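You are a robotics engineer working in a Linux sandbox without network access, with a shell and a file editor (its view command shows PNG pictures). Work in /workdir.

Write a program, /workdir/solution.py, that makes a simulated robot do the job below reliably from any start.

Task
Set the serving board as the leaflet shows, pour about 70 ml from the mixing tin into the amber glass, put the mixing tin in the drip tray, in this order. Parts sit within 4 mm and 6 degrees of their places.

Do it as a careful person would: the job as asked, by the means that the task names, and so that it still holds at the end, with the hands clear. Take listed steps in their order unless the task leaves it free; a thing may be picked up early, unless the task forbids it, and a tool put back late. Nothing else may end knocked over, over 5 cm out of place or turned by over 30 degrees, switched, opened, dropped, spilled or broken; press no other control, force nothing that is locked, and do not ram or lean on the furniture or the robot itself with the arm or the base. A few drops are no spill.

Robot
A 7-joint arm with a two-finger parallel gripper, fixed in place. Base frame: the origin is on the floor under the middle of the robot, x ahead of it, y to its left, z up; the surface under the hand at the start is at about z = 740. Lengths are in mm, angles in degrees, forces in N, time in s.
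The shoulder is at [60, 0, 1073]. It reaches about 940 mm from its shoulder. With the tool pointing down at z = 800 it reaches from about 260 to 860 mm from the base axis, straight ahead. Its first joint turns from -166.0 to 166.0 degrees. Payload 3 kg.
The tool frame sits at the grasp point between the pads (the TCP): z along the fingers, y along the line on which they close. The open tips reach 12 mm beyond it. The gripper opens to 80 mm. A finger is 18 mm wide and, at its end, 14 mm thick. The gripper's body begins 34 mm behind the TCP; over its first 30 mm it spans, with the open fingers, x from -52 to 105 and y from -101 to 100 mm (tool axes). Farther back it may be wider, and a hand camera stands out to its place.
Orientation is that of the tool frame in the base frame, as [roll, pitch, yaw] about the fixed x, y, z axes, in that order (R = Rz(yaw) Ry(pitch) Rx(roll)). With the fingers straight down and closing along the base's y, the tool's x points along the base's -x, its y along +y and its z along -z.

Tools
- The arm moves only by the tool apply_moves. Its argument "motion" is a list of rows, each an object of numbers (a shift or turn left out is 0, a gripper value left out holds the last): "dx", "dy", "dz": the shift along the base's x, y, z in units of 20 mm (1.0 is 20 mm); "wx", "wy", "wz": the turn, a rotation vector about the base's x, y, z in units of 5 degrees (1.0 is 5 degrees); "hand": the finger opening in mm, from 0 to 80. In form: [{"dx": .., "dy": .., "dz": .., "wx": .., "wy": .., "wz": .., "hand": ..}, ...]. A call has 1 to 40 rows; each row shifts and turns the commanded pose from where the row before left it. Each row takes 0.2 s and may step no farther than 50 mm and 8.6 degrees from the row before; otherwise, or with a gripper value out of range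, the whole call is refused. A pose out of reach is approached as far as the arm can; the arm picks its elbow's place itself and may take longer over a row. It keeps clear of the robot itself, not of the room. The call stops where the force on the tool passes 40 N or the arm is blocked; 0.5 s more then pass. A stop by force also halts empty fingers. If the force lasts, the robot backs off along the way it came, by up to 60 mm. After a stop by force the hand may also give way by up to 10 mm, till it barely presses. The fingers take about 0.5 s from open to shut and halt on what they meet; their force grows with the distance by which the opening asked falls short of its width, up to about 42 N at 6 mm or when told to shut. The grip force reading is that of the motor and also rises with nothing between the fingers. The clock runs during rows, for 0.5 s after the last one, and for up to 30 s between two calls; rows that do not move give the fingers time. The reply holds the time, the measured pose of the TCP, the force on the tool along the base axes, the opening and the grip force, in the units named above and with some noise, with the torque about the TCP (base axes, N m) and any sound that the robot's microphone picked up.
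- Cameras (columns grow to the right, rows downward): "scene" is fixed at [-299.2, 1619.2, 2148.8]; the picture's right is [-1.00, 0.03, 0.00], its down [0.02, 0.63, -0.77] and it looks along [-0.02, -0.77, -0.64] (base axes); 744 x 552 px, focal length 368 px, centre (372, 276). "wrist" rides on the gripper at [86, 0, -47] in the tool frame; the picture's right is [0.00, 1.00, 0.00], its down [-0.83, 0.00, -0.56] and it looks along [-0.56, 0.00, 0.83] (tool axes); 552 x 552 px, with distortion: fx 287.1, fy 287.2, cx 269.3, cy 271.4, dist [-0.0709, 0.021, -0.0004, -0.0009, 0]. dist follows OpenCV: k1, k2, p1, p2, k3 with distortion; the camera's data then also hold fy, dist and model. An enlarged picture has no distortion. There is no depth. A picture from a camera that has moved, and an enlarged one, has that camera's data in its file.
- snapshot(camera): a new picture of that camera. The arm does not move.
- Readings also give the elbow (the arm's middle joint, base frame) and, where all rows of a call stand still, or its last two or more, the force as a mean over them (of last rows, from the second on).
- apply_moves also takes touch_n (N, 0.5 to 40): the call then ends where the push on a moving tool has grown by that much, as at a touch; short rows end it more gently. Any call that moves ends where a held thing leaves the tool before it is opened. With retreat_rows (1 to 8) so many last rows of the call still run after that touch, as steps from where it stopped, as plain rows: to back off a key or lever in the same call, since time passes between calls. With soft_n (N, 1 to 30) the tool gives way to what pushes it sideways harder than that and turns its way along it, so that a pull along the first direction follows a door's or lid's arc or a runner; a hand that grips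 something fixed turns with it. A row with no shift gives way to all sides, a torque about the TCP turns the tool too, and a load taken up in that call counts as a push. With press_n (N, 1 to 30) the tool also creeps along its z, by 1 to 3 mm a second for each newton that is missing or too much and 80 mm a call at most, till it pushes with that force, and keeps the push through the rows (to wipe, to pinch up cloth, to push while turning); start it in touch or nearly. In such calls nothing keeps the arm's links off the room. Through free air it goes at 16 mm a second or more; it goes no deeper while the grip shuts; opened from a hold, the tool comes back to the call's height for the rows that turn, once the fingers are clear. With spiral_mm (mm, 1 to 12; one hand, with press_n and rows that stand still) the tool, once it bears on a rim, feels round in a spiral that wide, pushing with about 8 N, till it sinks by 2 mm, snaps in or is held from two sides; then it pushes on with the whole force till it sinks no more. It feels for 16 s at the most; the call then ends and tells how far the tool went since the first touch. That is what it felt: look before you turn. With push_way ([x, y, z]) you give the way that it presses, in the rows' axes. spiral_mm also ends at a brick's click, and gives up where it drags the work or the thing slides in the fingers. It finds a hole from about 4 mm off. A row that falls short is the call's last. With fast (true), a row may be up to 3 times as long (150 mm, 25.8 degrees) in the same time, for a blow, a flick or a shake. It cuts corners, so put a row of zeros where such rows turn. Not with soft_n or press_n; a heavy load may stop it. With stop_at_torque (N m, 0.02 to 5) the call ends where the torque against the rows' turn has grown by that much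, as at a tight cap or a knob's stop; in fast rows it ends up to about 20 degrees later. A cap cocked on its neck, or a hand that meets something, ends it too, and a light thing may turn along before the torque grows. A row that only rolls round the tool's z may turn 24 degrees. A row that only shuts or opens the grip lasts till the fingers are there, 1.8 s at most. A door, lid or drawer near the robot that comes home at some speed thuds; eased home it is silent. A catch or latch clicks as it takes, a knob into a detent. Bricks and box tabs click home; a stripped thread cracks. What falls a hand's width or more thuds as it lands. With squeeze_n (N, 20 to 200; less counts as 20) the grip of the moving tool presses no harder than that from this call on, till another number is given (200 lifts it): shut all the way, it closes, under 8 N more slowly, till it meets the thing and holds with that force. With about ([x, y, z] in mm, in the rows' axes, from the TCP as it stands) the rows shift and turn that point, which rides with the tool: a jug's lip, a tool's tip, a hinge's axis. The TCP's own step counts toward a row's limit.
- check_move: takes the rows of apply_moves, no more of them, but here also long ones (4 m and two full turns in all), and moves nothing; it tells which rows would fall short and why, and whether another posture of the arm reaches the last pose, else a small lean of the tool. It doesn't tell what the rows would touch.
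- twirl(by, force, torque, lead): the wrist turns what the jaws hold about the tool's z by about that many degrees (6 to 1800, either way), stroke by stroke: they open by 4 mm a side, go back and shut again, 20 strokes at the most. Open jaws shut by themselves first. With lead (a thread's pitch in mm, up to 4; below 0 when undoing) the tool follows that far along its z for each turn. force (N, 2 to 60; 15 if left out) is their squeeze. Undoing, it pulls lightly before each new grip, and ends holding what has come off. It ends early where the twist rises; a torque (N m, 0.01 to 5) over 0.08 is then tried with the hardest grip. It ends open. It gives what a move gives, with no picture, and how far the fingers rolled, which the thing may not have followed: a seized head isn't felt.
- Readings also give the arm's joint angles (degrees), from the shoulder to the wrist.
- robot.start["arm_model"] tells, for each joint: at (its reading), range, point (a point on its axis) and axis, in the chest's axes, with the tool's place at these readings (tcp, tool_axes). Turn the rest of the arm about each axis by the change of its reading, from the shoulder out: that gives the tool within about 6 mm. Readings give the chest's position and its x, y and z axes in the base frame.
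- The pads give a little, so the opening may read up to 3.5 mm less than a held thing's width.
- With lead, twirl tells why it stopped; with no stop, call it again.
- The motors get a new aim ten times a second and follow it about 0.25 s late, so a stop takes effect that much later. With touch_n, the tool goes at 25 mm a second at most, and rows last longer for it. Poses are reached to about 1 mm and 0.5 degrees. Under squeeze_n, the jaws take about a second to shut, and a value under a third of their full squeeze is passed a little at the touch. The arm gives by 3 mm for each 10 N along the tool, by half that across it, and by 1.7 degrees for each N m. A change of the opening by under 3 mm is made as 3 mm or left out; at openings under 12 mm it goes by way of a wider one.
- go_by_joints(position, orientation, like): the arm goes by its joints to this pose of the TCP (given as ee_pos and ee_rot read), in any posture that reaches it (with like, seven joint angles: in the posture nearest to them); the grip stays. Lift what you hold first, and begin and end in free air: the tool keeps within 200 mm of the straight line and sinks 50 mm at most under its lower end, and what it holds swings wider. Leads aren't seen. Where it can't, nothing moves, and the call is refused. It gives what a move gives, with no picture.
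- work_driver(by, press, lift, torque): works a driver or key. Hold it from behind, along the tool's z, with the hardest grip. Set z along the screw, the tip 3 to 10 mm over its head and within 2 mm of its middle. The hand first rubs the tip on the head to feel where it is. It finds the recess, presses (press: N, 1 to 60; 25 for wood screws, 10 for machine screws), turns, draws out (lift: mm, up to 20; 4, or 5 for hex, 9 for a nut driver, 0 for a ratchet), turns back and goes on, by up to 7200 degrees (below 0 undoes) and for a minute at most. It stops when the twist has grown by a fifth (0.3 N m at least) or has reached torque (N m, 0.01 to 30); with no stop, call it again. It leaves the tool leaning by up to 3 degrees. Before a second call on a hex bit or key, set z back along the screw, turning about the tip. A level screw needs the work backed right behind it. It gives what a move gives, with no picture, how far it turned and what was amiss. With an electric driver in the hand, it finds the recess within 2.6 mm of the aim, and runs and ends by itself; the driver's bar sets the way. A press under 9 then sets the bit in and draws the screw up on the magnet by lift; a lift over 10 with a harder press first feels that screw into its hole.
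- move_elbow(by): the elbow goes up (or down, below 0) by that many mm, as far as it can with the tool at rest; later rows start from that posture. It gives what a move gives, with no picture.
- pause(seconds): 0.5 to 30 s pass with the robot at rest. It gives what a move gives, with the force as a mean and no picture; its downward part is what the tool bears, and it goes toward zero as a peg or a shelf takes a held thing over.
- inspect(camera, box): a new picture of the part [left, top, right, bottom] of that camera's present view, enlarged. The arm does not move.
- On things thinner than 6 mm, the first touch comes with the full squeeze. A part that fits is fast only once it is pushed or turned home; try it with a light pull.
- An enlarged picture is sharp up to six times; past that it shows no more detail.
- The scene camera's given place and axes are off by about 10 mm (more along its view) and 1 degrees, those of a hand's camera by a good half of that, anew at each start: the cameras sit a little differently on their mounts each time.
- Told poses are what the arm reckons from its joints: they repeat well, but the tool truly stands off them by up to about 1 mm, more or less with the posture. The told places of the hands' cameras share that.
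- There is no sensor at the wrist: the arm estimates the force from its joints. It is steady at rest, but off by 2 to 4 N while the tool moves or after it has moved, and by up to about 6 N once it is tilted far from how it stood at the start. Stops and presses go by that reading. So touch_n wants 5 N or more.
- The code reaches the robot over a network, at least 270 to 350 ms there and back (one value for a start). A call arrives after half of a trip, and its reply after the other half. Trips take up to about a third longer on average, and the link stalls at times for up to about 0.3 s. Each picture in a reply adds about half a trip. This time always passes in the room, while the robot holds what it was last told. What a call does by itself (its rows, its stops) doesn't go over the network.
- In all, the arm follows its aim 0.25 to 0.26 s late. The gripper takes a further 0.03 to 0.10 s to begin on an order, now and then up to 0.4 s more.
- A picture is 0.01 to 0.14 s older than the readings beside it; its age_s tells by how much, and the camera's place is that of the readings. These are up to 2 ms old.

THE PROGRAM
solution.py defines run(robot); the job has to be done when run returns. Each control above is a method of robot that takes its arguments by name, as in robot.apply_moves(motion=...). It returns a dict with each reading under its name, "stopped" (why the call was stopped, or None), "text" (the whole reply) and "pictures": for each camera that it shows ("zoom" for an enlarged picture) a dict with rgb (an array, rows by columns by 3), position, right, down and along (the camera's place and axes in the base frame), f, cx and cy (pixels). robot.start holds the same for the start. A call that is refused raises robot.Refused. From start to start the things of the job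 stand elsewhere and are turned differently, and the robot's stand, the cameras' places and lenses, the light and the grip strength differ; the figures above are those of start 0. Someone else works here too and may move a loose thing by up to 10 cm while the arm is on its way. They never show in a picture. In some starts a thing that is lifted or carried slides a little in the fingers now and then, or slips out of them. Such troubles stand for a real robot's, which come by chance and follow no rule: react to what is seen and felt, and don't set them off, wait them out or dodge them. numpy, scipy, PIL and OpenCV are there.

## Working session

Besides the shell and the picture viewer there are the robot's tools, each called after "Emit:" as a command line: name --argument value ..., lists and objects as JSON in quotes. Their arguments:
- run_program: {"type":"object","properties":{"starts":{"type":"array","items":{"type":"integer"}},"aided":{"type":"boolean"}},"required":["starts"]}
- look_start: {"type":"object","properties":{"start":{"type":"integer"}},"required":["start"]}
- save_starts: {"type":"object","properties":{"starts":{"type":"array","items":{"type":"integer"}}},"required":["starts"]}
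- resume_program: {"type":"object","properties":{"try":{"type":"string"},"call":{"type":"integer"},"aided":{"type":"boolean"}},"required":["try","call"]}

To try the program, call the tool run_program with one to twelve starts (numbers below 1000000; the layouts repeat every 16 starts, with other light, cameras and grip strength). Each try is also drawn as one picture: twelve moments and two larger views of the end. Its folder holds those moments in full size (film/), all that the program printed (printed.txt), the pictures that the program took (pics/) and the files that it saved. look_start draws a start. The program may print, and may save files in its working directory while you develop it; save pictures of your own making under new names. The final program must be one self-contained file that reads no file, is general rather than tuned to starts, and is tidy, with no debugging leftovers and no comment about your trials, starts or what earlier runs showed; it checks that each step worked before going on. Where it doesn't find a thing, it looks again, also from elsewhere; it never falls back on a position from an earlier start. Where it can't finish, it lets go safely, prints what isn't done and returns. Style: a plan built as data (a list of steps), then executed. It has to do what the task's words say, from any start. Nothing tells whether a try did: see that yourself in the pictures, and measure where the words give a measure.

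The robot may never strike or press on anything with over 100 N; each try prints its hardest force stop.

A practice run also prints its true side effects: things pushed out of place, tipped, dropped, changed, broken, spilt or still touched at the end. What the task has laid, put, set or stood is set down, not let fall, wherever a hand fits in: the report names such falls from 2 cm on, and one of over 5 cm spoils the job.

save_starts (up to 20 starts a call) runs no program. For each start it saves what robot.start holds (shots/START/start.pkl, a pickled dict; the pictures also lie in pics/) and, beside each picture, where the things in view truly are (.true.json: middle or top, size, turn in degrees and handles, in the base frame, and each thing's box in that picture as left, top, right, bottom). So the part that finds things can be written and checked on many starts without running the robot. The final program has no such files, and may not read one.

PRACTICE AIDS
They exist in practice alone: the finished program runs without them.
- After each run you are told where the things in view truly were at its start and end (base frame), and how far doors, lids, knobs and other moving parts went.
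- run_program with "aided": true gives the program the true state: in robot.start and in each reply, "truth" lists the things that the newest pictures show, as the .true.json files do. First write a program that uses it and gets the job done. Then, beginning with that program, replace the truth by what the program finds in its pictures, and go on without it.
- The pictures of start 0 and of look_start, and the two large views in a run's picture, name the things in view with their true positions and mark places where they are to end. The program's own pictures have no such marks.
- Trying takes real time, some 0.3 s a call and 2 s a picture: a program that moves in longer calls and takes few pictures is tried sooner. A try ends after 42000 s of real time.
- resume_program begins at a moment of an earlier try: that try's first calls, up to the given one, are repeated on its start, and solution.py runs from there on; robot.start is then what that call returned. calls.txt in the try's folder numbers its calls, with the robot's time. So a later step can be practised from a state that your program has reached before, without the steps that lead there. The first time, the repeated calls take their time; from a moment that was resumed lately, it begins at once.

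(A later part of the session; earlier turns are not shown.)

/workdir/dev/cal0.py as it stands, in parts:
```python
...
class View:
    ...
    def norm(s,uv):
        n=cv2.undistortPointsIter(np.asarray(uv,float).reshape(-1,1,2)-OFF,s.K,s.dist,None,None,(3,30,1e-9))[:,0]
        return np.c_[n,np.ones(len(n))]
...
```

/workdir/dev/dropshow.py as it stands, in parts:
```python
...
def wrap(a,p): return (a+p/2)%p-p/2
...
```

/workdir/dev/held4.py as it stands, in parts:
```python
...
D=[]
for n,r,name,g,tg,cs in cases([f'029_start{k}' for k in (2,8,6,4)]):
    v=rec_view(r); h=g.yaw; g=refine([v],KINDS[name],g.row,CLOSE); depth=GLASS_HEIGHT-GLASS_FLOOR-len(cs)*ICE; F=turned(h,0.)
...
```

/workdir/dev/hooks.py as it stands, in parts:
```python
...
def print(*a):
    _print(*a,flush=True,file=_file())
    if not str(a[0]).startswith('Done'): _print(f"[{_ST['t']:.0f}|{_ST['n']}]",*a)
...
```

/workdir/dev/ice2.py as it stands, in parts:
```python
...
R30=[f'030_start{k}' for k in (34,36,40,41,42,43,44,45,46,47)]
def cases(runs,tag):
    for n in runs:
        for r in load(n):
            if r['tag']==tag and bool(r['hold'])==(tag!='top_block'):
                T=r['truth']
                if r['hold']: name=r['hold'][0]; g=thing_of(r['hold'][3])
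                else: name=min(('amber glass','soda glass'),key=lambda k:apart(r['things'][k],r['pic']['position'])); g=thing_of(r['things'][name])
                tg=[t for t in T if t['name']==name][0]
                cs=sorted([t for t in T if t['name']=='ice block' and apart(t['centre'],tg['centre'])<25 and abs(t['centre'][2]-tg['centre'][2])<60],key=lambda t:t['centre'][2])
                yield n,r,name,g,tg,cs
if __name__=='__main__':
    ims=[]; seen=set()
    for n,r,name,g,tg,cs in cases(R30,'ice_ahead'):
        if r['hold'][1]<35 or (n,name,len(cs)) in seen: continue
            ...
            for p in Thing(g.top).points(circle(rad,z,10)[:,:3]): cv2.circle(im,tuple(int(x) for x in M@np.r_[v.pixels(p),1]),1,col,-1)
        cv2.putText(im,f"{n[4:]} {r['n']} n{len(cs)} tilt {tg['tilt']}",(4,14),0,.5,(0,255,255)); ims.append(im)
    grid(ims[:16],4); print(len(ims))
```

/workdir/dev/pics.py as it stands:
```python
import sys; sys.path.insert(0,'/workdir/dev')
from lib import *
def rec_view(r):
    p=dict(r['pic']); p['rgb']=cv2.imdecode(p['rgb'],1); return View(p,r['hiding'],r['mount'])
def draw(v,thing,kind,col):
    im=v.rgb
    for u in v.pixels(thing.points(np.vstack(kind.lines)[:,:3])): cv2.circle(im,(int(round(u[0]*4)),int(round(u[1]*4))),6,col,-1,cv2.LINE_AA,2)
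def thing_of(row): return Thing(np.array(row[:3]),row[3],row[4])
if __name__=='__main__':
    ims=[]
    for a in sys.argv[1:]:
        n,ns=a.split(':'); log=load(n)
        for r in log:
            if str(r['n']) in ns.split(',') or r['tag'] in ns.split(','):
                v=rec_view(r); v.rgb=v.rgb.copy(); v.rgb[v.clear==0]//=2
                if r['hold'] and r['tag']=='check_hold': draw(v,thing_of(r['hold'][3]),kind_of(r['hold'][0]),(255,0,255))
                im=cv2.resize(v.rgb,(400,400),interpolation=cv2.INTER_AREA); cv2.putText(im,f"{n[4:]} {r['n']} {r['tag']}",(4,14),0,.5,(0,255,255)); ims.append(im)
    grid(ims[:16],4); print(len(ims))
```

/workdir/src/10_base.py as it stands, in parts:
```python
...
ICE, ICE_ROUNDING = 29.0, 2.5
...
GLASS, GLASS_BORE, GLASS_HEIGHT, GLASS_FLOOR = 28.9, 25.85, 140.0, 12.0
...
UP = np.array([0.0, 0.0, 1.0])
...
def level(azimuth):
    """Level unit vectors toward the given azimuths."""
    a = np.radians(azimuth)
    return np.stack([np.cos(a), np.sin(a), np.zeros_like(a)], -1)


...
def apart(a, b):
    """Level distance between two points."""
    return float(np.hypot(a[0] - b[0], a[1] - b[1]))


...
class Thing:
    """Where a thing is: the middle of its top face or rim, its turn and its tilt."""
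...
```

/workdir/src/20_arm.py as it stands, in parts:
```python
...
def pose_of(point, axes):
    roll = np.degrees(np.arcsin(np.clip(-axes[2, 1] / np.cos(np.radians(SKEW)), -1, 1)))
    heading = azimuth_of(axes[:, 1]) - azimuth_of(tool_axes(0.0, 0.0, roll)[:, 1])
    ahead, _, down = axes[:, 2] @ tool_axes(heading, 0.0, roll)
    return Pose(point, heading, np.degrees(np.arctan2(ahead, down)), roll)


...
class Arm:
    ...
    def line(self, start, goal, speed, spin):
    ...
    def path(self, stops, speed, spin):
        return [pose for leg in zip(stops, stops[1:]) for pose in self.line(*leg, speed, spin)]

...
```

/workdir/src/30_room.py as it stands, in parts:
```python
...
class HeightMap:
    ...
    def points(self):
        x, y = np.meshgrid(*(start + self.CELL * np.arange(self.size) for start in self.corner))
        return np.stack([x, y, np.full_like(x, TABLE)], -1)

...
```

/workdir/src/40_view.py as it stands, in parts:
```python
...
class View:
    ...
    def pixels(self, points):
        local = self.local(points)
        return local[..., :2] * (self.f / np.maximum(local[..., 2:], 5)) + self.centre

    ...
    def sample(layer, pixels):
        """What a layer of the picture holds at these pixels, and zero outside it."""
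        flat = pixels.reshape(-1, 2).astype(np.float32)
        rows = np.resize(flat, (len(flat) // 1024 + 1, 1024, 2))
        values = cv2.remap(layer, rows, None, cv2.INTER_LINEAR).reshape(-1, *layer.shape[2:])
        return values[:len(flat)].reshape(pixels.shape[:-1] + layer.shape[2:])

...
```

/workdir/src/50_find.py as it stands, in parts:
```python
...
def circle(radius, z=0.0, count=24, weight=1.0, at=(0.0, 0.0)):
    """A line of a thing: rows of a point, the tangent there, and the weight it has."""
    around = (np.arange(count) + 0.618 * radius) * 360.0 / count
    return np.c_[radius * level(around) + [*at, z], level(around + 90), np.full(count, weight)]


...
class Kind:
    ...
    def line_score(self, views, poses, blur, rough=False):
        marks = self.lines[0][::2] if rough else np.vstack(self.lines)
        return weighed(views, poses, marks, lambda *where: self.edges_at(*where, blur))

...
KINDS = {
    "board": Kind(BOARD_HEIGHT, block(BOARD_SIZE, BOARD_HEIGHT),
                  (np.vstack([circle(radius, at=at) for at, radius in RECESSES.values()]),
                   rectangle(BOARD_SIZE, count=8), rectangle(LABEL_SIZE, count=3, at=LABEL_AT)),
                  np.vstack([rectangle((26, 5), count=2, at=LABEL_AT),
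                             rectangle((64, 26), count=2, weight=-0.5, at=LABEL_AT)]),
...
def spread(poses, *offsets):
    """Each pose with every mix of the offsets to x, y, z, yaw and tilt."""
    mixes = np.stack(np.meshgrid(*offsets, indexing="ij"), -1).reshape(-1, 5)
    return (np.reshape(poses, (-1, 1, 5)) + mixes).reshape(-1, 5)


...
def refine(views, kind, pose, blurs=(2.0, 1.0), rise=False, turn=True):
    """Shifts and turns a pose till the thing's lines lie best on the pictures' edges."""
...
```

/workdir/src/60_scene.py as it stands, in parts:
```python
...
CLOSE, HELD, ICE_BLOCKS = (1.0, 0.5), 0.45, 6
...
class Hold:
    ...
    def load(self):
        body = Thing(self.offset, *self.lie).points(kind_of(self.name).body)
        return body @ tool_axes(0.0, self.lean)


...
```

View /workdir/dev/v.png

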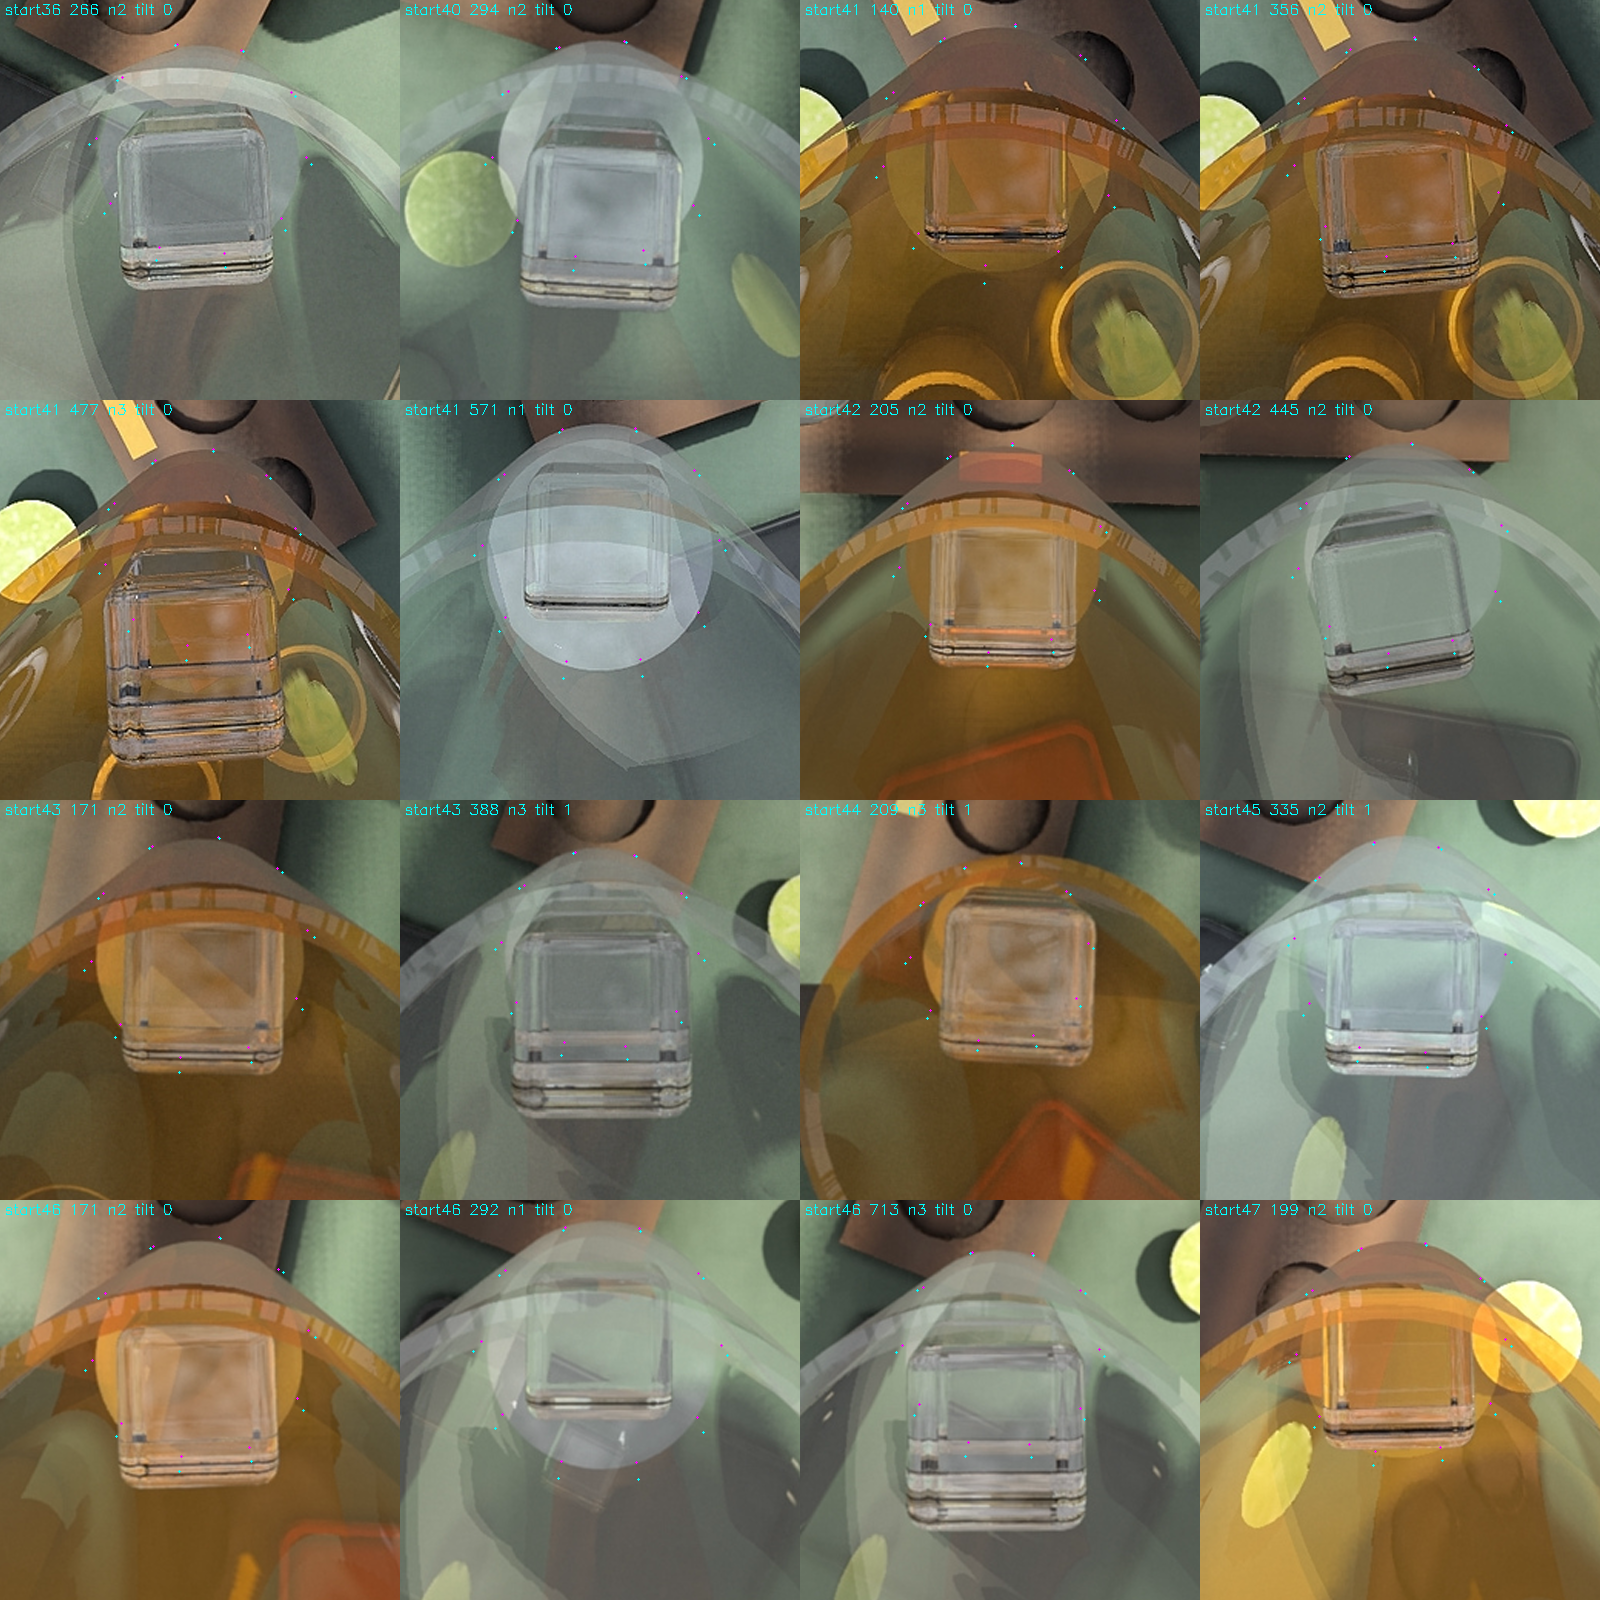

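```bash
cd /workdir && cat > dev/ice3.py <<'E'
import sys; sys.path.insert(0,'/workdir/dev')
from ice2 import *
def reach(view,top,yaws):
    xs, ys = np.arange(28.0, 0.0, -0.25), np.arange(-9.0, 9.1, 0.5)
    grid = np.stack(np.meshgrid(xs, ys, -ICE_ROUNDING), -1)[:, :, 0]
    soft, bands = cv2.GaussianBlur(view.logs, (0, 0), 0.7), []
    for yaw in yaws:
        strip = view.sample(soft, view.pixels(Thing(top, yaw).points(grid)))
        low, high = np.percentile(np.gradient(strip, xs, axis=1), [25, 75], axis=0)
        bands.append(np.linalg.norm(np.maximum(low, 0) + np.minimum(high, 0), axis=1))
    band = np.minimum(np.sqrt(max(bands, key=np.sum)), 0.5)
    before, after = np.full(12, -1 / 12), np.full(16, 1 / 16)
    return xs[np.correlate(band, [*before, *after]).argmax() + len(before) + 2]
if __name__=='__main__':
  E=[]
  for n,r,name,g,tg,cs in cases(R30,'ice_ahead'):
    if r['hold'][1]<35: continue
    v=rec_view(r); h=pose_of(None,Rotation.from_euler('xyz',r['reading']['ee_rot'],degrees=True).as_matrix()).heading
    if abs(wrap(cs[-1]['yaw']-h,90))>8: continue
    rim=refine([v],KINDS[name],g.row,CLOSE).top; depth=GLASS_HEIGHT-GLASS_FLOOR-len(cs)*ICE
    true=np.subtract(cs[-1]['centre'],tg['centre'])@level(h); tilts=np.arange(-5,5.1,.125); out=[]; T=[]
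    for lines in ((circle(GLASS,-140,48),),(circle(26.,-128,48),),(circle(GLASS,-140,48),circle(26.,-128,48)),(circle(GLASS,-140,48),circle(26.5,-128,48)),(circle(GLASS,-140,48),circle(25.5,-128,48))):
        k=replace(KINDS[name],lines=lines); P=spread(Thing(rim,h).row,0,0,0,0,tilts); S=k.line_score([v],P,0.5); T.append(tilts[S.argmax()]); out.append(S.max())
    e=reach(v,rim-depth*UP,h+180+np.arange(-6,6.1,1.5)); x=14.5-e
    # truth tilt from rim & centre
    tt=np.degrees((rim-tg['centre'])@level(h)/70)
    true=true+np.radians(T[2])*(depth+14.5-70)
    E.append([x-true,*[x+np.radians(t)*depth-true for t in T]])
    if abs(T[2])>1 or abs(E[-1][3])>1.5: print(n[9:],r['n'],len(cs),'tilt',tg['tilt'],'%.1f'%tt,np.array(T),np.round(out,2).tolist(),'err',np.array(E[-1]))
  E=np.array(E); print(len(E),'mean',E.mean(0).round(2).tolist(),'sd',E.std(0).round(2).tolist(),(abs(E)>2).sum(0))
E
python dev/ice3.py | tail -50
```

```text
36 266 2 tilt 0 -0.2 [0.6 1.2 1.2 0.5 0.8] [0.38999998569488525, 0.4000000059604645, 0.36000001430511475, 0.3700000047683716, 0.36000001430511475] err [0.2 1.  1.7 1.7 0.8 1.1]
41 140 1 tilt 0 -0.2 [ 0.4 -1.2  0.2  0.2  0.2] [0.5799999833106995, 0.46000000834465027, 0.5, 0.44999998807907104, 0.5] err [ 1.3  2.  -0.8  1.7  1.7  1.7]
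41 170 1 tilt 0 0.0 [ 0.6 -0.9  0.6  0.5  0.6] [0.5699999928474426, 0.47999998927116394, 0.5199999809265137, 0.4300000071525574, 0.5299999713897705] err [-4.3 -3.2 -5.8 -3.2 -3.4 -3.2]
41 477 3 tilt 0 -0.3 [0.1 5.  5.  5.  5. ] [0.33000001311302185, 0.3799999952316284, 0.3199999928474426, 0.33000001311302185, 0.2800000011920929] err [0.6 0.7 4.2 4.2 4.2 4.2]
41 489 3 tilt 0 -0.6 [0.1 5.  5.  5.  5. ] [0.3799999952316284, 0.4399999976158142, 0.3400000035762787, 0.33000001311302185, 0.3100000023841858] err [0.8 0.9 4.4 4.4 4.4 4.4]
41 571 1 tilt 0 0.2 [0.1 0.  0.1 0.1 0.1] [0.7400000095367432, 0.9300000071525574, 0.8299999833106995, 0.7400000095367432, 0.7799999713897705] err [2.1 2.3 2.1 2.3 2.3 2.3]
41 583 1 tilt 0 0.1 [ 0.  -0.1 -0.1 -0.1 -0.1] [0.699999988079071, 0.8700000047683716, 0.7799999713897705, 0.6899999976158142, 0.7699999809265137] err [3.  3.  2.7 2.7 2.7 2.7]
42 451 2 tilt 0 -0.1 [0.1 0.4 0.2 0.2 0. ] [0.5799999833106995, 0.6899999976158142, 0.6200000047683716, 0.5899999737739563, 0.5799999833106995] err [1.8 1.9 2.2 2.1 2.1 1.8]
42 457 2 tilt 0 -0.4 [0.1 0.1 0.1 0.2 0.2] [0.5899999737739563, 0.6499999761581421, 0.6200000047683716, 0.5600000023841858, 0.5699999928474426] err [-2.4 -2.3 -2.3 -2.3 -2.1 -2.1]
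42 463 2 tilt 0 -0.3 [0. 0. 0. 0. 0.] [0.699999988079071, 0.8500000238418579, 0.7699999809265137, 0.6899999976158142, 0.7099999785423279] err [-15. -15. -15. -15. -15. -15.]
43 388 3 tilt 1 -0.8 [-0.4  3.8  3.8  3.9 -0.4] [0.44999998807907104, 0.49000000953674316, 0.4399999976158142, 0.4399999976158142, 0.4300000071525574] err [1.5 1.3 4.2 4.2 4.3 1.3]
44 209 3 tilt 1 -1.8 [2.4 2.1 2.4 2.4 2.5] [0.38999998569488525, 0.44999998807907104, 0.41999998688697815, 0.41999998688697815, 0.4399999976158142] err [2.9 4.6 4.4 4.6 4.6 4.7]
44 221 3 tilt 2 -2.6 [-0.5 -1.6 -1.6 -1.5 -2.2] [0.33000001311302185, 0.5299999713897705, 0.4000000059604645, 0.4000000059604645, 0.3700000047683716] err [ 1.1  0.8 -0.  -0.   0.1 -0.5]
44 227 3 tilt 3 -2.9 [-1.4 -2.4 -2.5 -1.5 -2.6] [0.3700000047683716, 0.5199999809265137, 0.41999998688697815, 0.41999998688697815, 0.4000000059604645] err [ 1.6  0.6 -0.1 -0.2  0.5 -0.3]
44 233 3 tilt 2 -2.4 [-0.6 -2.  -2.1 -1.8 -2.2] [0.4099999964237213, 0.5400000214576721, 0.4099999964237213, 0.4099999964237213, 0.3400000035762787] err [ 1.4  1.  -0.  -0.1  0.2 -0.2]
44 239 3 tilt 2 -3.0 [-0.4 -2.1 -2.4 -2.4 -2.4] [0.5099999904632568, 0.5400000214576721, 0.4099999964237213, 0.4000000059604645, 0.4000000059604645] err [ 1.4  1.1 -0.1 -0.3 -0.3 -0.3]
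44 245 3 tilt 2 -2.2 [-0.5 -2.  -2.  -1.1 -2. ] [0.4300000071525574, 0.5699999928474426, 0.4000000059604645, 0.4000000059604645, 0.3400000035762787] err [ 0.7  0.4 -0.7 -0.7 -0.1 -0.7]
44 251 3 tilt 2 -2.1 [ 4.5 -2.   3.8  3.8  4.8] [0.5, 0.5400000214576721, 0.5, 0.5099999904632568, 0.5099999904632568] err [2.5 5.8 1.1 5.2 5.2 5.9]
45 341 2 tilt 1 -0.5 [-0.1  3.2  0.1  0.   3.1] [0.4399999976158142, 0.3799999952316284, 0.3499999940395355, 0.3400000035762787, 0.3199999928474426] err [1.5 1.3 5.5 1.6 1.5 5.3]
46 465 1 tilt 0 -0.2 [ 0.   0.   0.  -0.1  0. ] [0.6600000262260437, 0.7900000214576721, 0.7300000190734863, 0.6100000143051147, 0.699999988079071] err [1.5 1.5 1.5 1.5 1.3 1.5]
46 489 1 tilt 1 -3.7 [-2.  -2.  -2.  -1.9 -2.1] [0.5400000214576721, 0.5600000023841858, 0.550000011920929, 0.5799999833106995, 0.44999998807907104] err [4.8 1.4 1.4 1.4 1.6 1.2]
46 526 1 tilt 0 -0.2 [ 0.  -0.1 -0.1 -0.1 -0.1] [0.6700000166893005, 0.6499999761581421, 0.6600000262260437, 0.6100000143051147, 0.6600000262260437] err [2.5 2.5 2.3 2.3 2.3 2.3]
46 604 1 tilt 0 3.6 [1.5 1.5 1.5 1.4 1.5] [0.6600000262260437, 0.47999998927116394, 0.5699999928474426, 0.5400000214576721, 0.5799999833106995] err [-7.  -4.4 -4.4 -4.4 -4.6 -4.4]
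46 713 3 tilt 0 0.7 [0.2 4.1 5.  5.  5. ] [0.5299999713897705, 0.550000011920929, 0.5, 0.5099999904632568, 0.47999998927116394] err [1.8 2.  4.7 5.4 5.4 5.4]
46 725 3 tilt 0 0.3 [0.  4.6 4.8 0.  4.6] [0.5299999713897705, 0.49000000953674316, 0.49000000953674316, 0.46000000834465027, 0.5] err [1.1 1.1 4.4 4.5 1.1 4.4]
46 731 3 tilt 0 0.5 [5.  4.8 4.9 5.  5. ] [0.4099999964237213, 0.47999998927116394, 0.4300000071525574, 0.4099999964237213, 0.46000000834465027] err [0.4 4.  3.8 3.9 4.  4. ]
46 737 3 tilt 0 -0.2 [-0.1  4.5  4.6  4.6 -0.1] [0.5, 0.5600000023841858, 0.49000000953674316, 0.5, 0.49000000953674316] err [2.4 2.3 5.6 5.7 5.7 2.3]
46 743 3 tilt 0 0.6 [5. 5. 5. 5. 5.] [0.4399999976158142, 0.5299999713897705, 0.47999998927116394, 0.47999998927116394, 0.47999998927116394] err [0.8 4.4 4.4 4.4 4.4 4.4]
46 749 3 tilt 0 -0.1 [4.8 4.5 4.6 4.5 4.8] [0.4699999988079071, 0.5099999904632568, 0.47999998927116394, 0.46000000834465027, 0.5] err [2.3 5.7 5.5 5.6 5.5 5.7]
47 932 1 tilt 0 -0.6 [-0.1  0.   0.  -0.1  0. ] [0.7300000190734863, 0.8299999833106995, 0.7799999713897705, 0.6899999976158142, 0.7400000095367432] err [-3.6 -3.8 -3.6 -3.6 -3.8 -3.6]
47 968 1 tilt 0 -0.5 [0.1 0.1 0.1 0.1 0.2] [0.7300000190734863, 0.8500000238418579, 0.7900000214576721, 0.7099999785423279, 0.7699999809265137] err [-2.5 -2.3 -2.3 -2.3 -2.3 -2.1]
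47 992 1 tilt 0 0.4 [0.4 0.4 0.4 0.4 0.4] [0.75, 0.8799999952316284, 0.8100000023841858, 0.7099999785423279, 0.7799999713897705] err [-4.  -3.4 -3.4 -3.4 -3.4 -3.4]
47 1091 1 tilt 0 0.3 [0.5 0.5 0.5 0.5 0.5] [0.75, 0.8999999761581421, 0.8299999833106995, 0.699999988079071, 0.800000011920929] err [-3.6 -2.7 -2.7 -2.7 -2.7 -2.7]
47 1109 1 tilt 0 -0.2 [0.1 0.2 0.1 0.1 0.2] [0.7300000190734863, 0.8899999856948853, 0.8100000023841858, 0.699999988079071, 0.800000011920929] err [-5.5 -5.3 -5.1 -5.3 -5.3 -5.1]
157 mean [-0.07, 0.3, 0.04, 0.35, 0.41, 0.42] sd [1.87, 1.88, 2.27, 2.02, 2.09, 2.08] [20 20 35 24 29 28]
```

```bash
cd /workdir && cat > dev/ice4.py <<'E'
import sys; sys.path.insert(0,'/workdir/dev')
from ice3 import *
want={a.split(':')[0]:[int(x) for x in a.split(':')[1].split(',')] for a in sys.argv[1:]}; ims=[]
for n,r,name,g,tg,cs in cases(want,'ice_ahead'):
    if r['n'] not in want[n]: continue
    v=rec_view(r); h=pose_of(None,Rotation.from_euler('xyz',r['reading']['ee_rot'],degrees=True).as_matrix()).heading
    rim=refine([v],KINDS[name],g.row,CLOSE).top; depth=GLASS_HEIGHT-GLASS_FLOOR-len(cs)*ICE; top=rim-depth*UP
    true=np.subtract(cs[-1]['centre'],tg['centre'])@level(h); e=reach(v,top,h+180+np.arange(-6,6.1,1.5))
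    xs=np.arange(32,-32,-.16); G=np.stack(np.meshgrid(xs,xs,-2.5,indexing='ij'),-1)[:,:,0]
    im=v.sample(v.rgb.astype(np.float32),v.pixels(Thing(top,h).points(G))); lo,hi=np.percentile(im,[1,99]); im=np.clip((im-lo)/(hi-lo)*255,0,255).astype(np.uint8).copy()
    for x,col in ((-e,(255,0,0)),(true-14.5,(0,255,0))):
        y=int((32-x)/.16); cv2.line(im,(40,y),(90,y),col,1)
    cv2.putText(im,f"{n[4:]} {r['n']} n{len(cs)}",(4,14),0,.5,(0,255,255)); ims.append(im)
grid(ims,4)
E
python dev/ice4.py 030_start47:932,1109,992,968 030_start41:170,583,571,164 030_start42:463,457 030_start46:526,604
```

```text
(no output)
```

View /workdir/dev/v.png

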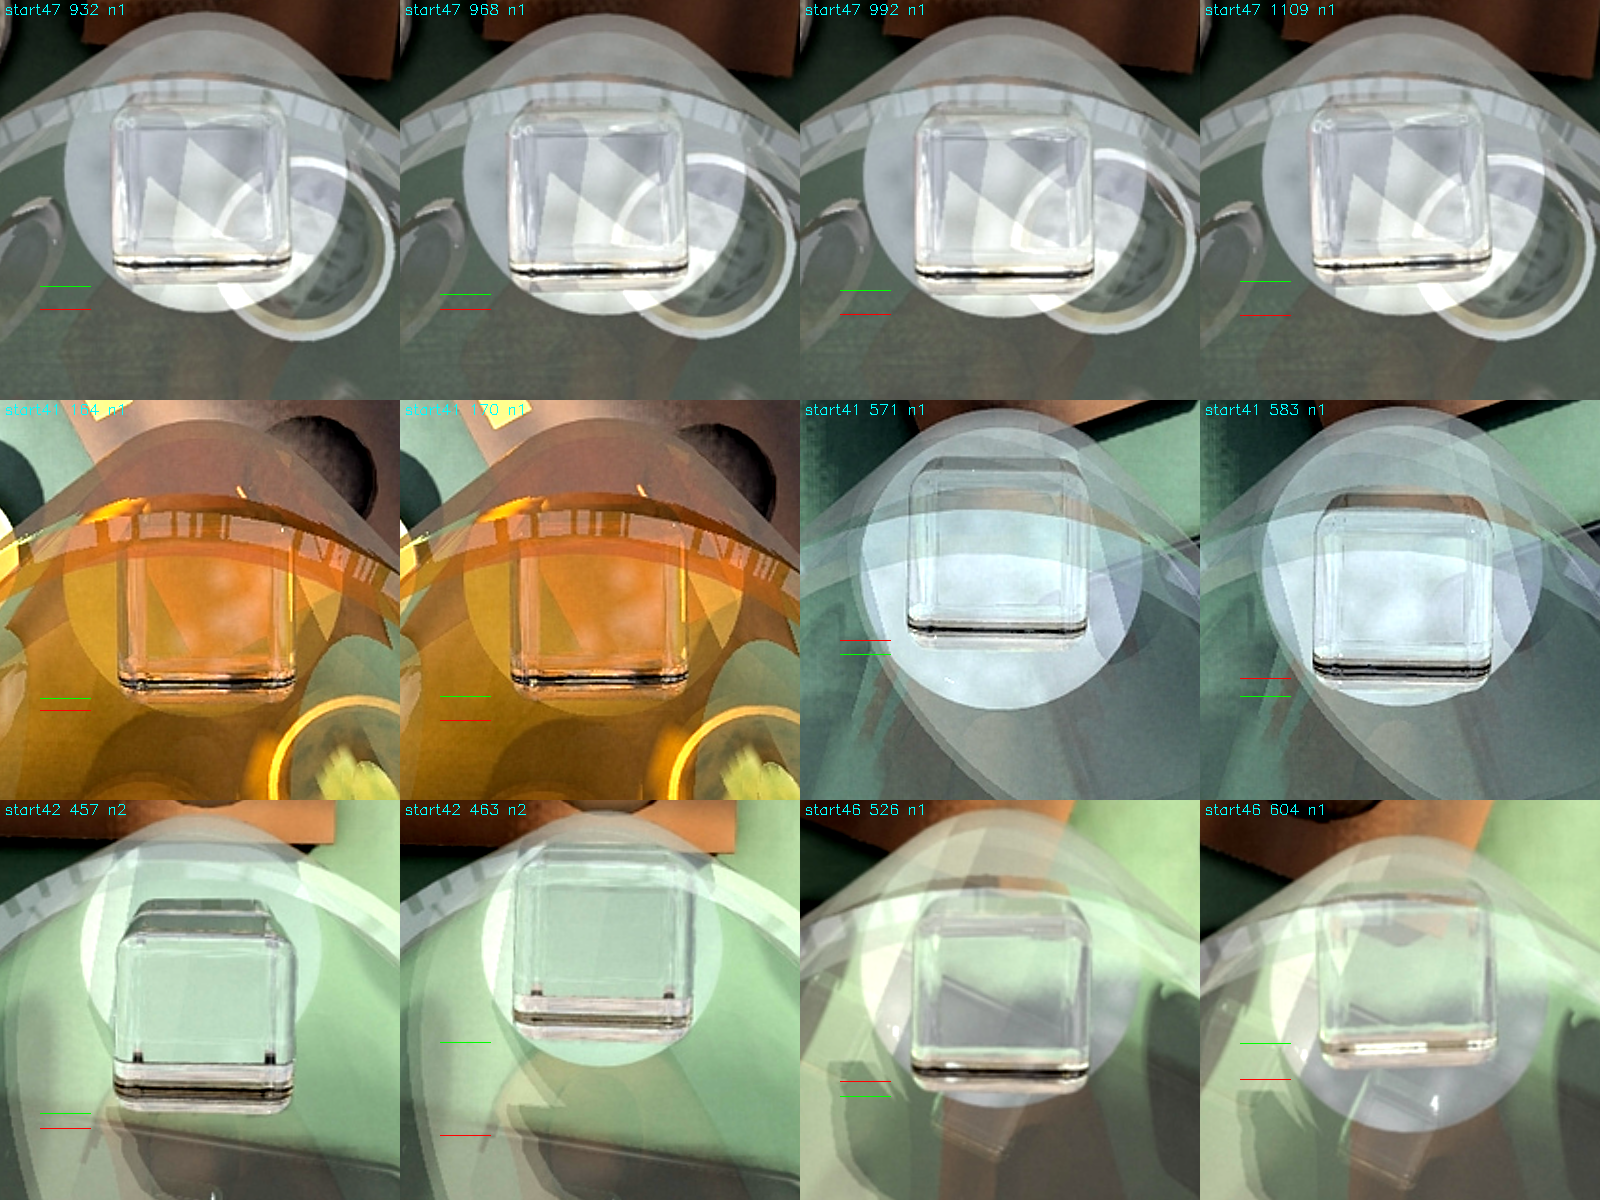

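```bash
cd /workdir && cat > dev/ice5.py <<'E'
import sys; sys.path.insert(0,'/workdir/dev')
from ice3 import *
D=[]
xs,ys=np.arange(30.,-4,-.25),np.arange(-13,13.1,.5); G=np.stack(np.meshgrid(xs,ys,-2.5),-1)[:,:,0]
for runs,tag in ((R30,'ice_ahead'),([f'029_start{k}' for k in (2,4,6,8)],'top_block')):
  for n in runs:
    for r in load(n):
        if r['tag']!=tag or not r['hold'] or r['hold'][1]<35: continue
        name=r['hold'][0]; g=thing_of(r['hold'][3]); T=r['truth']; tg=[t for t in T if t['name']==name][0]
        cs=sorted([t for t in T if t['name']=='ice block' and apart(t['centre'],tg['centre'])<25 and abs(t['centre'][2]-tg['centre'][2])<60],key=lambda t:t['centre'][2])
        v=rec_view(r); h=pose_of(None,Rotation.from_euler('xyz',r['reading']['ee_rot'],degrees=True).as_matrix()).heading
        if abs(wrap(cs[-1]['yaw']-h,90))>8: continue
        rim=refine([v],KINDS[name],g.row,CLOSE).top; depth=GLASS_HEIGHT-GLASS_FLOOR-len(cs)*ICE; top=rim-depth*UP
        # edge of the top block as seen from the rim's vertical; rim is true to ~0.5
        true=np.subtract(cs[-1]['centre'],tg['centre'])@level(h); tt=(rim-tg['centre'])@level(h)
        S=np.array([v.sample(v.logs,v.pixels(Thing(top,h+180+y).points(G))) for y in np.arange(-7.5,7.6,1.5)],np.float16)
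        D.append(dict(n=n,k=r['n'],c=len(cs),name=name,edge=14.5-true,tt=tt,tilt=tg['tilt'],S=S,yaw=wrap(cs[-1]['yaw']-h,90)))
pickle.dump((xs,ys,D),open('/tmp/D2.pkl','wb')); print(len(D))
E
python dev/ice5.py
cat > dev/ice6.py <<'E'
import pickle,numpy as np,itertools
from scipy.ndimage import gaussian_filter as gf, gaussian_filter1d as g1
xs,ys,D=pickle.load(open('/tmp/D2.pkl','rb')); D=[d for d in D if d['tilt']<1 and abs(d['tt'])<1.6]; print(len(D))
true=np.array([d['edge'] for d in D]); C=np.array([d['c'] for d in D]); res=[]
for half,pc,order,sig in itertools.product((9,11),(25,12),(1,2),(1.0,1.6)):
    B=[]
    for d in D:
        S=d['S'].astype(np.float32)[:,abs(ys)<=half]; S=g1(g1(S,sig,axis=2,order=order),1.5,axis=1)*(4*(sig*1.5 if order==2 else 1))
        lo,hi=np.percentile(S,[pc,100-pc],axis=1); b=np.linalg.norm(np.maximum(lo,0)+np.minimum(hi,0),axis=2); B.append(b[b.sum(1).argmax()])
    B=np.array(B)
    for pw,cap in ((.5,.5),(.5,9),(1,9)):
        Q=np.minimum(B**pw,cap)
        for w,o in ((16,12),(20,12),(24,12),(24,20),(20,6),(24,0),(20,0),(16,0)):
            k=np.r_[np.full(o,-1/max(o,1)),np.full(w,1/w)]
            E=np.array([xs[np.correlate(q,k).argmax()+o] for q in Q])-true; m=np.median(E)
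            res.append(((abs(E-m)>1.6).sum(),(abs(E-m)>2.5).sum(),round(float(np.sqrt(np.mean(np.minimum((E-m)**2,9)))),2),half,pc,order,sig,pw,cap,w,o,round(m,1),[round(float(np.median(E[C==c])),1) for c in (1,2,3)]))
res.sort(key=lambda r:r[2])
for r in res[:14]: print(*r)
print([r for r in res if r[3:11]==(9,25,1,1.0,.5,.5,16,12)])
E
python dev/ice6.py
```

```text
194
165
3 0 0.65 9 25 2 1.0 0.5 0.5 20 12 0.5 [0.6, 0.5, 0.5]
4 0 0.66 11 25 2 1.0 0.5 0.5 20 12 0.5 [0.6, 0.5, 0.5]
5 0 0.66 11 25 2 1.0 0.5 9 20 12 0.5 [0.5, 0.4, 0.4]
6 1 0.69 9 25 2 1.0 0.5 9 20 12 0.4 [0.5, 0.3, 0.4]
6 1 0.72 11 25 1 1.0 1 9 20 12 0.2 [0.5, 0.1, 0.1]
6 1 0.75 9 25 2 1.0 0.5 0.5 24 12 0.7 [0.8, 0.6, 0.5]
4 2 0.75 11 25 1 1.0 0.5 9 20 12 0.4 [0.5, 0.2, 0.2]
5 1 0.75 11 25 2 1.0 0.5 0.5 24 12 0.7 [0.8, 0.5, 0.5]
5 1 0.75 11 25 2 1.0 0.5 9 24 12 0.7 [0.8, 0.5, 0.4]
6 4 0.75 11 25 2 1.0 0.5 9 20 6 0.6 [0.7, 0.4, 0.6]
5 1 0.76 9 25 2 1.0 0.5 9 24 12 0.7 [0.8, 0.6, 0.4]
5 2 0.76 9 12 1 1.0 0.5 9 20 12 0.5 [0.6, 0.2, 0.2]
6 2 0.76 11 25 1 1.6 1 9 20 12 0.4 [0.5, 0.2, 0.3]
5 2 0.76 11 12 1 1.0 0.5 9 20 12 0.4 [0.6, 0.2, 0.2]
[(np.int64(19), np.int64(8), 1.05, 9, 25, 1, 1.0, 0.5, 0.5, 16, 12, np.float64(0.4), [0.4, 0.5, 0.4])]
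```

```bash
cd /workdir && sed -e "s/r\['hold'\]\[1\]<35/r['hold'][1]>=35/; s#/tmp/D2.pkl#/tmp/D3.pkl#; s/c=len(cs),/c=len(cs),lean=round(r['hold'][1],-1),/" dev/ice5.py > /tmp/i5.py && python /tmp/i5.py && cat > dev/ice7.py <<'E'
import pickle,numpy as np,itertools
from scipy.ndimage import gaussian_filter as gf
xs,ys,D=pickle.load(open('/tmp/D3.pkl','rb')); D=[d for d in D if d['tilt']<1 and abs(d['tt'])<1.6]
R={}
for d in D:
    S=6*gf(d['S'].astype(np.float32)[:,abs(ys)<=9],(0,1.5,1,0),(0,0,2,0)); lo,hi=np.percentile(S,[25,75],axis=1); b=np.linalg.norm(np.maximum(lo,0)+np.minimum(hi,0),axis=2); q=np.minimum(b[b.sum(1).argmax()]**.5,.5)
    R.setdefault((d['lean'],d['name'][0],d['c']),[]).append(xs[np.correlate(q,np.r_[np.full(12,-1/12),np.full(20,1/20)]).argmax()+12]-d['edge']-.5)
for k in sorted(R): print(k,' '.join('%.1f'%x for x in R[k]))
E
python dev/ice7.py
```

```text
146
(np.float64(10.0), 's', 2) -8.2 -8.8 -11.2 -10.1 -10.7 -11.6 -10.7 -11.0 -6.4 -6.8 -5.2 -6.6 -6.4 -6.5
(np.float64(20.0), 'a', 1) 1.2 0.1 0.4 2.4 0.5 0.2 0.0 -0.5 0.3 0.8 0.5 0.6 -0.1 0.2 2.8 0.4 1.3 1.4 1.0 1.5 1.6
(np.float64(20.0), 'a', 2) 1.2 -9.5 1.0 0.8 0.5
(np.float64(20.0), 'a', 3) -0.2 1.2 -7.4 1.3 1.5 2.2 2.3 1.3 2.7
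(np.float64(20.0), 's', 1) 1.6 -5.5 -6.5 -0.4 -0.3 -6.4 0.5 1.0 0.5 0.8 2.8 -0.6 -5.1 -4.7 -0.3 -4.8
(np.float64(20.0), 's', 2) 0.3 -6.1 1.1 -0.2 -7.2 -6.9 1.3 -5.4 -5.7
(np.float64(20.0), 's', 3) 1.7 -5.6 -6.8 -8.8 -6.5 -4.6 -10.4 -6.4 -7.6 3.4 1.5
(np.float64(30.0), 'a', 1) 2.8 -1.0 4.5 5.3 1.7 0.5 -0.6 0.3 1.7 1.0 -0.1
(np.float64(30.0), 'a', 2) 0.6 1.2 1.7 -0.2 0.3 -0.1
(np.float64(30.0), 'a', 3) 1.2 -1.1 0.9 0.1 -8.0
```

```bash
cd /workdir && cat dev/plan_test.py dev/ed.py; grep -E "hand met|stopped" runs/030_start45/trace.txt | cut -c1-170 | head -20; grep -E "Trouble|volume" runs/030_start43/trace.txt | cut -c1-150
```

```text
import sys; sys.path.insert(0,'/workdir/dev')
from lib import *
class R: pass
def scene_of(n):
    log=load(n); m=mount_of(n,log); T,ice=truth_of(log,11); r=R(); r.start=log[0]
    w=Worker(r); S=w.scene; V=[view_of(x,m) for x in log if x['tag']=='survey']
    S.refind_board(V,Thing(np.array(T['board']['centre'])+[8,-6,12],T['board']['yaw'])); S.identify(V,[]); S.map_clutter(V+[view_of(x,m) for x in log if x['tag']=='sweep'])
    return w,T,ice
def one(n):
    t0=time.time(); w,T,ice=scene_of(n); S,P=w.scene,w.planner
    errs={k:round(min(apart(kind_of(k).middle(t),x['centre']) for x in (ice if k.startswith('ice block') else [T[k]]))) for k,t in S.things.items()}
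    out=f"{n[4:]:8} found {len(errs)} maxerr {max(errs.values())} {time.time()-t0:.0f}s\n    "; t0=time.time()
    for st in PLAN:
        if st.skill is Worker.pour:
            r,_,h,p=P.side_grip([S['mixing tin']]); out+=f"\n    side {r:.0f} turn {P.turn(p):.0f} pours "+str({k:(round(v[0]),round(wrap(v[1]-P.linkage.bearing(S['strainer'].top))),v[2]) for k,v in P.pours(h).items()})
            if r<7:
                sp=w.spots('mixing tin',S['board'].top)[:240]; r,pl,h,p=P.side_grip(sp[::1+len(sp)//80]); out+=f" staged {r:.0f} at {pl.top[:2]} top {P.top_grip('mixing tin',pl)[0]:.0f}"; S.things['mixing tin']=pl
            w.arm.aim=(p.point,p.axes); S.hold=h; out+=f" tray direct {P.put_down([PLAN[-1].goal(S)],'drip tray')[0]:.0f} "; S.hold=None
            continue
        if st.skill is Worker.right_ice:
            if S.ice_in[st.onto]==1:
                home=PLAN[st.onto=='amber glass']; S[st.onto].yaw=S['board'].yaw; r,h,p=P.top_grip(st.onto,home.goal(S),'board'); out+=f"[ICE {r:.0f}/{p.lean:.0f} turn {P.turn(p):.0f}] "
            continue
        g=st.goal(S); names=[k for k in S.things if k.rstrip(' 0123456789')==st.name]
        r,h,p=max((P.top_grip(k,g,st.onto) for k in names),key=lambda x:x[0])
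        out+=f"{st.name[:3]} {r:.0f}/{p.lean:.0f}"+(f"T{h.lean:.0f}" if p.lean!=h.lean else '')+' '
        if r<3: out+=f"(no tin {P.top_grip(h.name,g,st.onto,'mixing tin')[0]:.0f}) "
        if st.skill is Worker.drop: del S.things[h.name]; S.ice_in[st.onto]=S.ice_in.get(st.onto,0)+1
        else: S.things[st.name]=g
    return out+f'{time.time()-t0:.0f}s'
if __name__=='__main__':
    from multiprocessing import Pool
    cv2.setNumThreads(1)
    with Pool(2) as p:
        for o in p.imap(one,[s for s in SETS if len(sys.argv)<2 or any(s.endswith('start'+a) for a in sys.argv[1:])]): print(o,flush=True)
def sub(p,*pairs):
    p='/workdir/'+p; s=open(p).read()
    for a,b in pairs:
        assert s.count(a)==1,(p,a,s.count(a))
        s=s.replace(a,b)
    open(p,'w').write(s)
def between(p,a,b,new):
    p='/workdir/'+p; s=open(p).read(); i=s.index(a); j=s.index(b,i) if b else len(s)
    open(p,'w').write(s[:i]+new+s[j:])
   [111|48] stopped: in row 13: the force on the tool changed by as much  [-0.7, 0.4, 1.7] [278.0, 614.8, 875.7]
   [169|79] stopped: in row 14: the force on the tool changed by as much  [-0.6, 0.0, 1.1] [356.1, 550.5, 874.2]
   [620|350] stopped: in row 14: the force on the tool changed by as much  [0.0, 0.8, 1.2] [278.3, 614.7, 880.5]
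   [774|448] stopped: in row 13: the force on the tool changed by as much  [-0.7, 0.5, 2.9] [355.7, 550.5, 907.3]
   [795|460] stopped: in row 20: the force on the tool changed by as much  [-0.7, -3.5, 2.3] [507.6, 387.7, 811.0]
Trouble with 70 ml in the amber glass: the hand met something on its way to the mixing tin.
   [812|471] stopped: in row 20: the force on the tool changed by as much  [-1.4, -2.5, 1.7] [508.0, 386.8, 811.7]
Trouble with 70 ml in the amber glass: the hand met something on its way to the mixing tin.
   [830|482] stopped: in row 21: the force on the tool changed by as much  [-0.6, -2.6, 2.6] [509.0, 387.3, 812.1]
Trouble with 70 ml in the amber glass: the hand met something on its way to the mixing tin.
   [848|493] stopped: in row 20: the force on the tool changed by as much  [-1.3, -3.4, 1.1] [507.2, 387.9, 811.4]
Trouble with 70 ml in the amber glass: the hand met something on its way to the mixing tin.
   [866|504] stopped: in row 20: the force on the tool changed by as much  [-0.8, -2.3, 1.5] [507.4, 386.8, 811.7]
Trouble with 70 ml in the amber glass: the hand met something on its way to the mixing tin.
   [940|542] stopped: in row 14: the force on the tool changed by as much  [-1.6, -2.5, 1.7] [594.3, 466.1, 817.5]
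   [930|515] volume 104.7
Trouble with 70 ml in the amber glass: the level in the tin cannot be seen.
Trouble with 70 ml in the amber glass: the level in the tin cannot be seen.
Trouble with 70 ml in the amber glass: the level in the tin cannot be seen.
   [1240|645] volume 29.3
```

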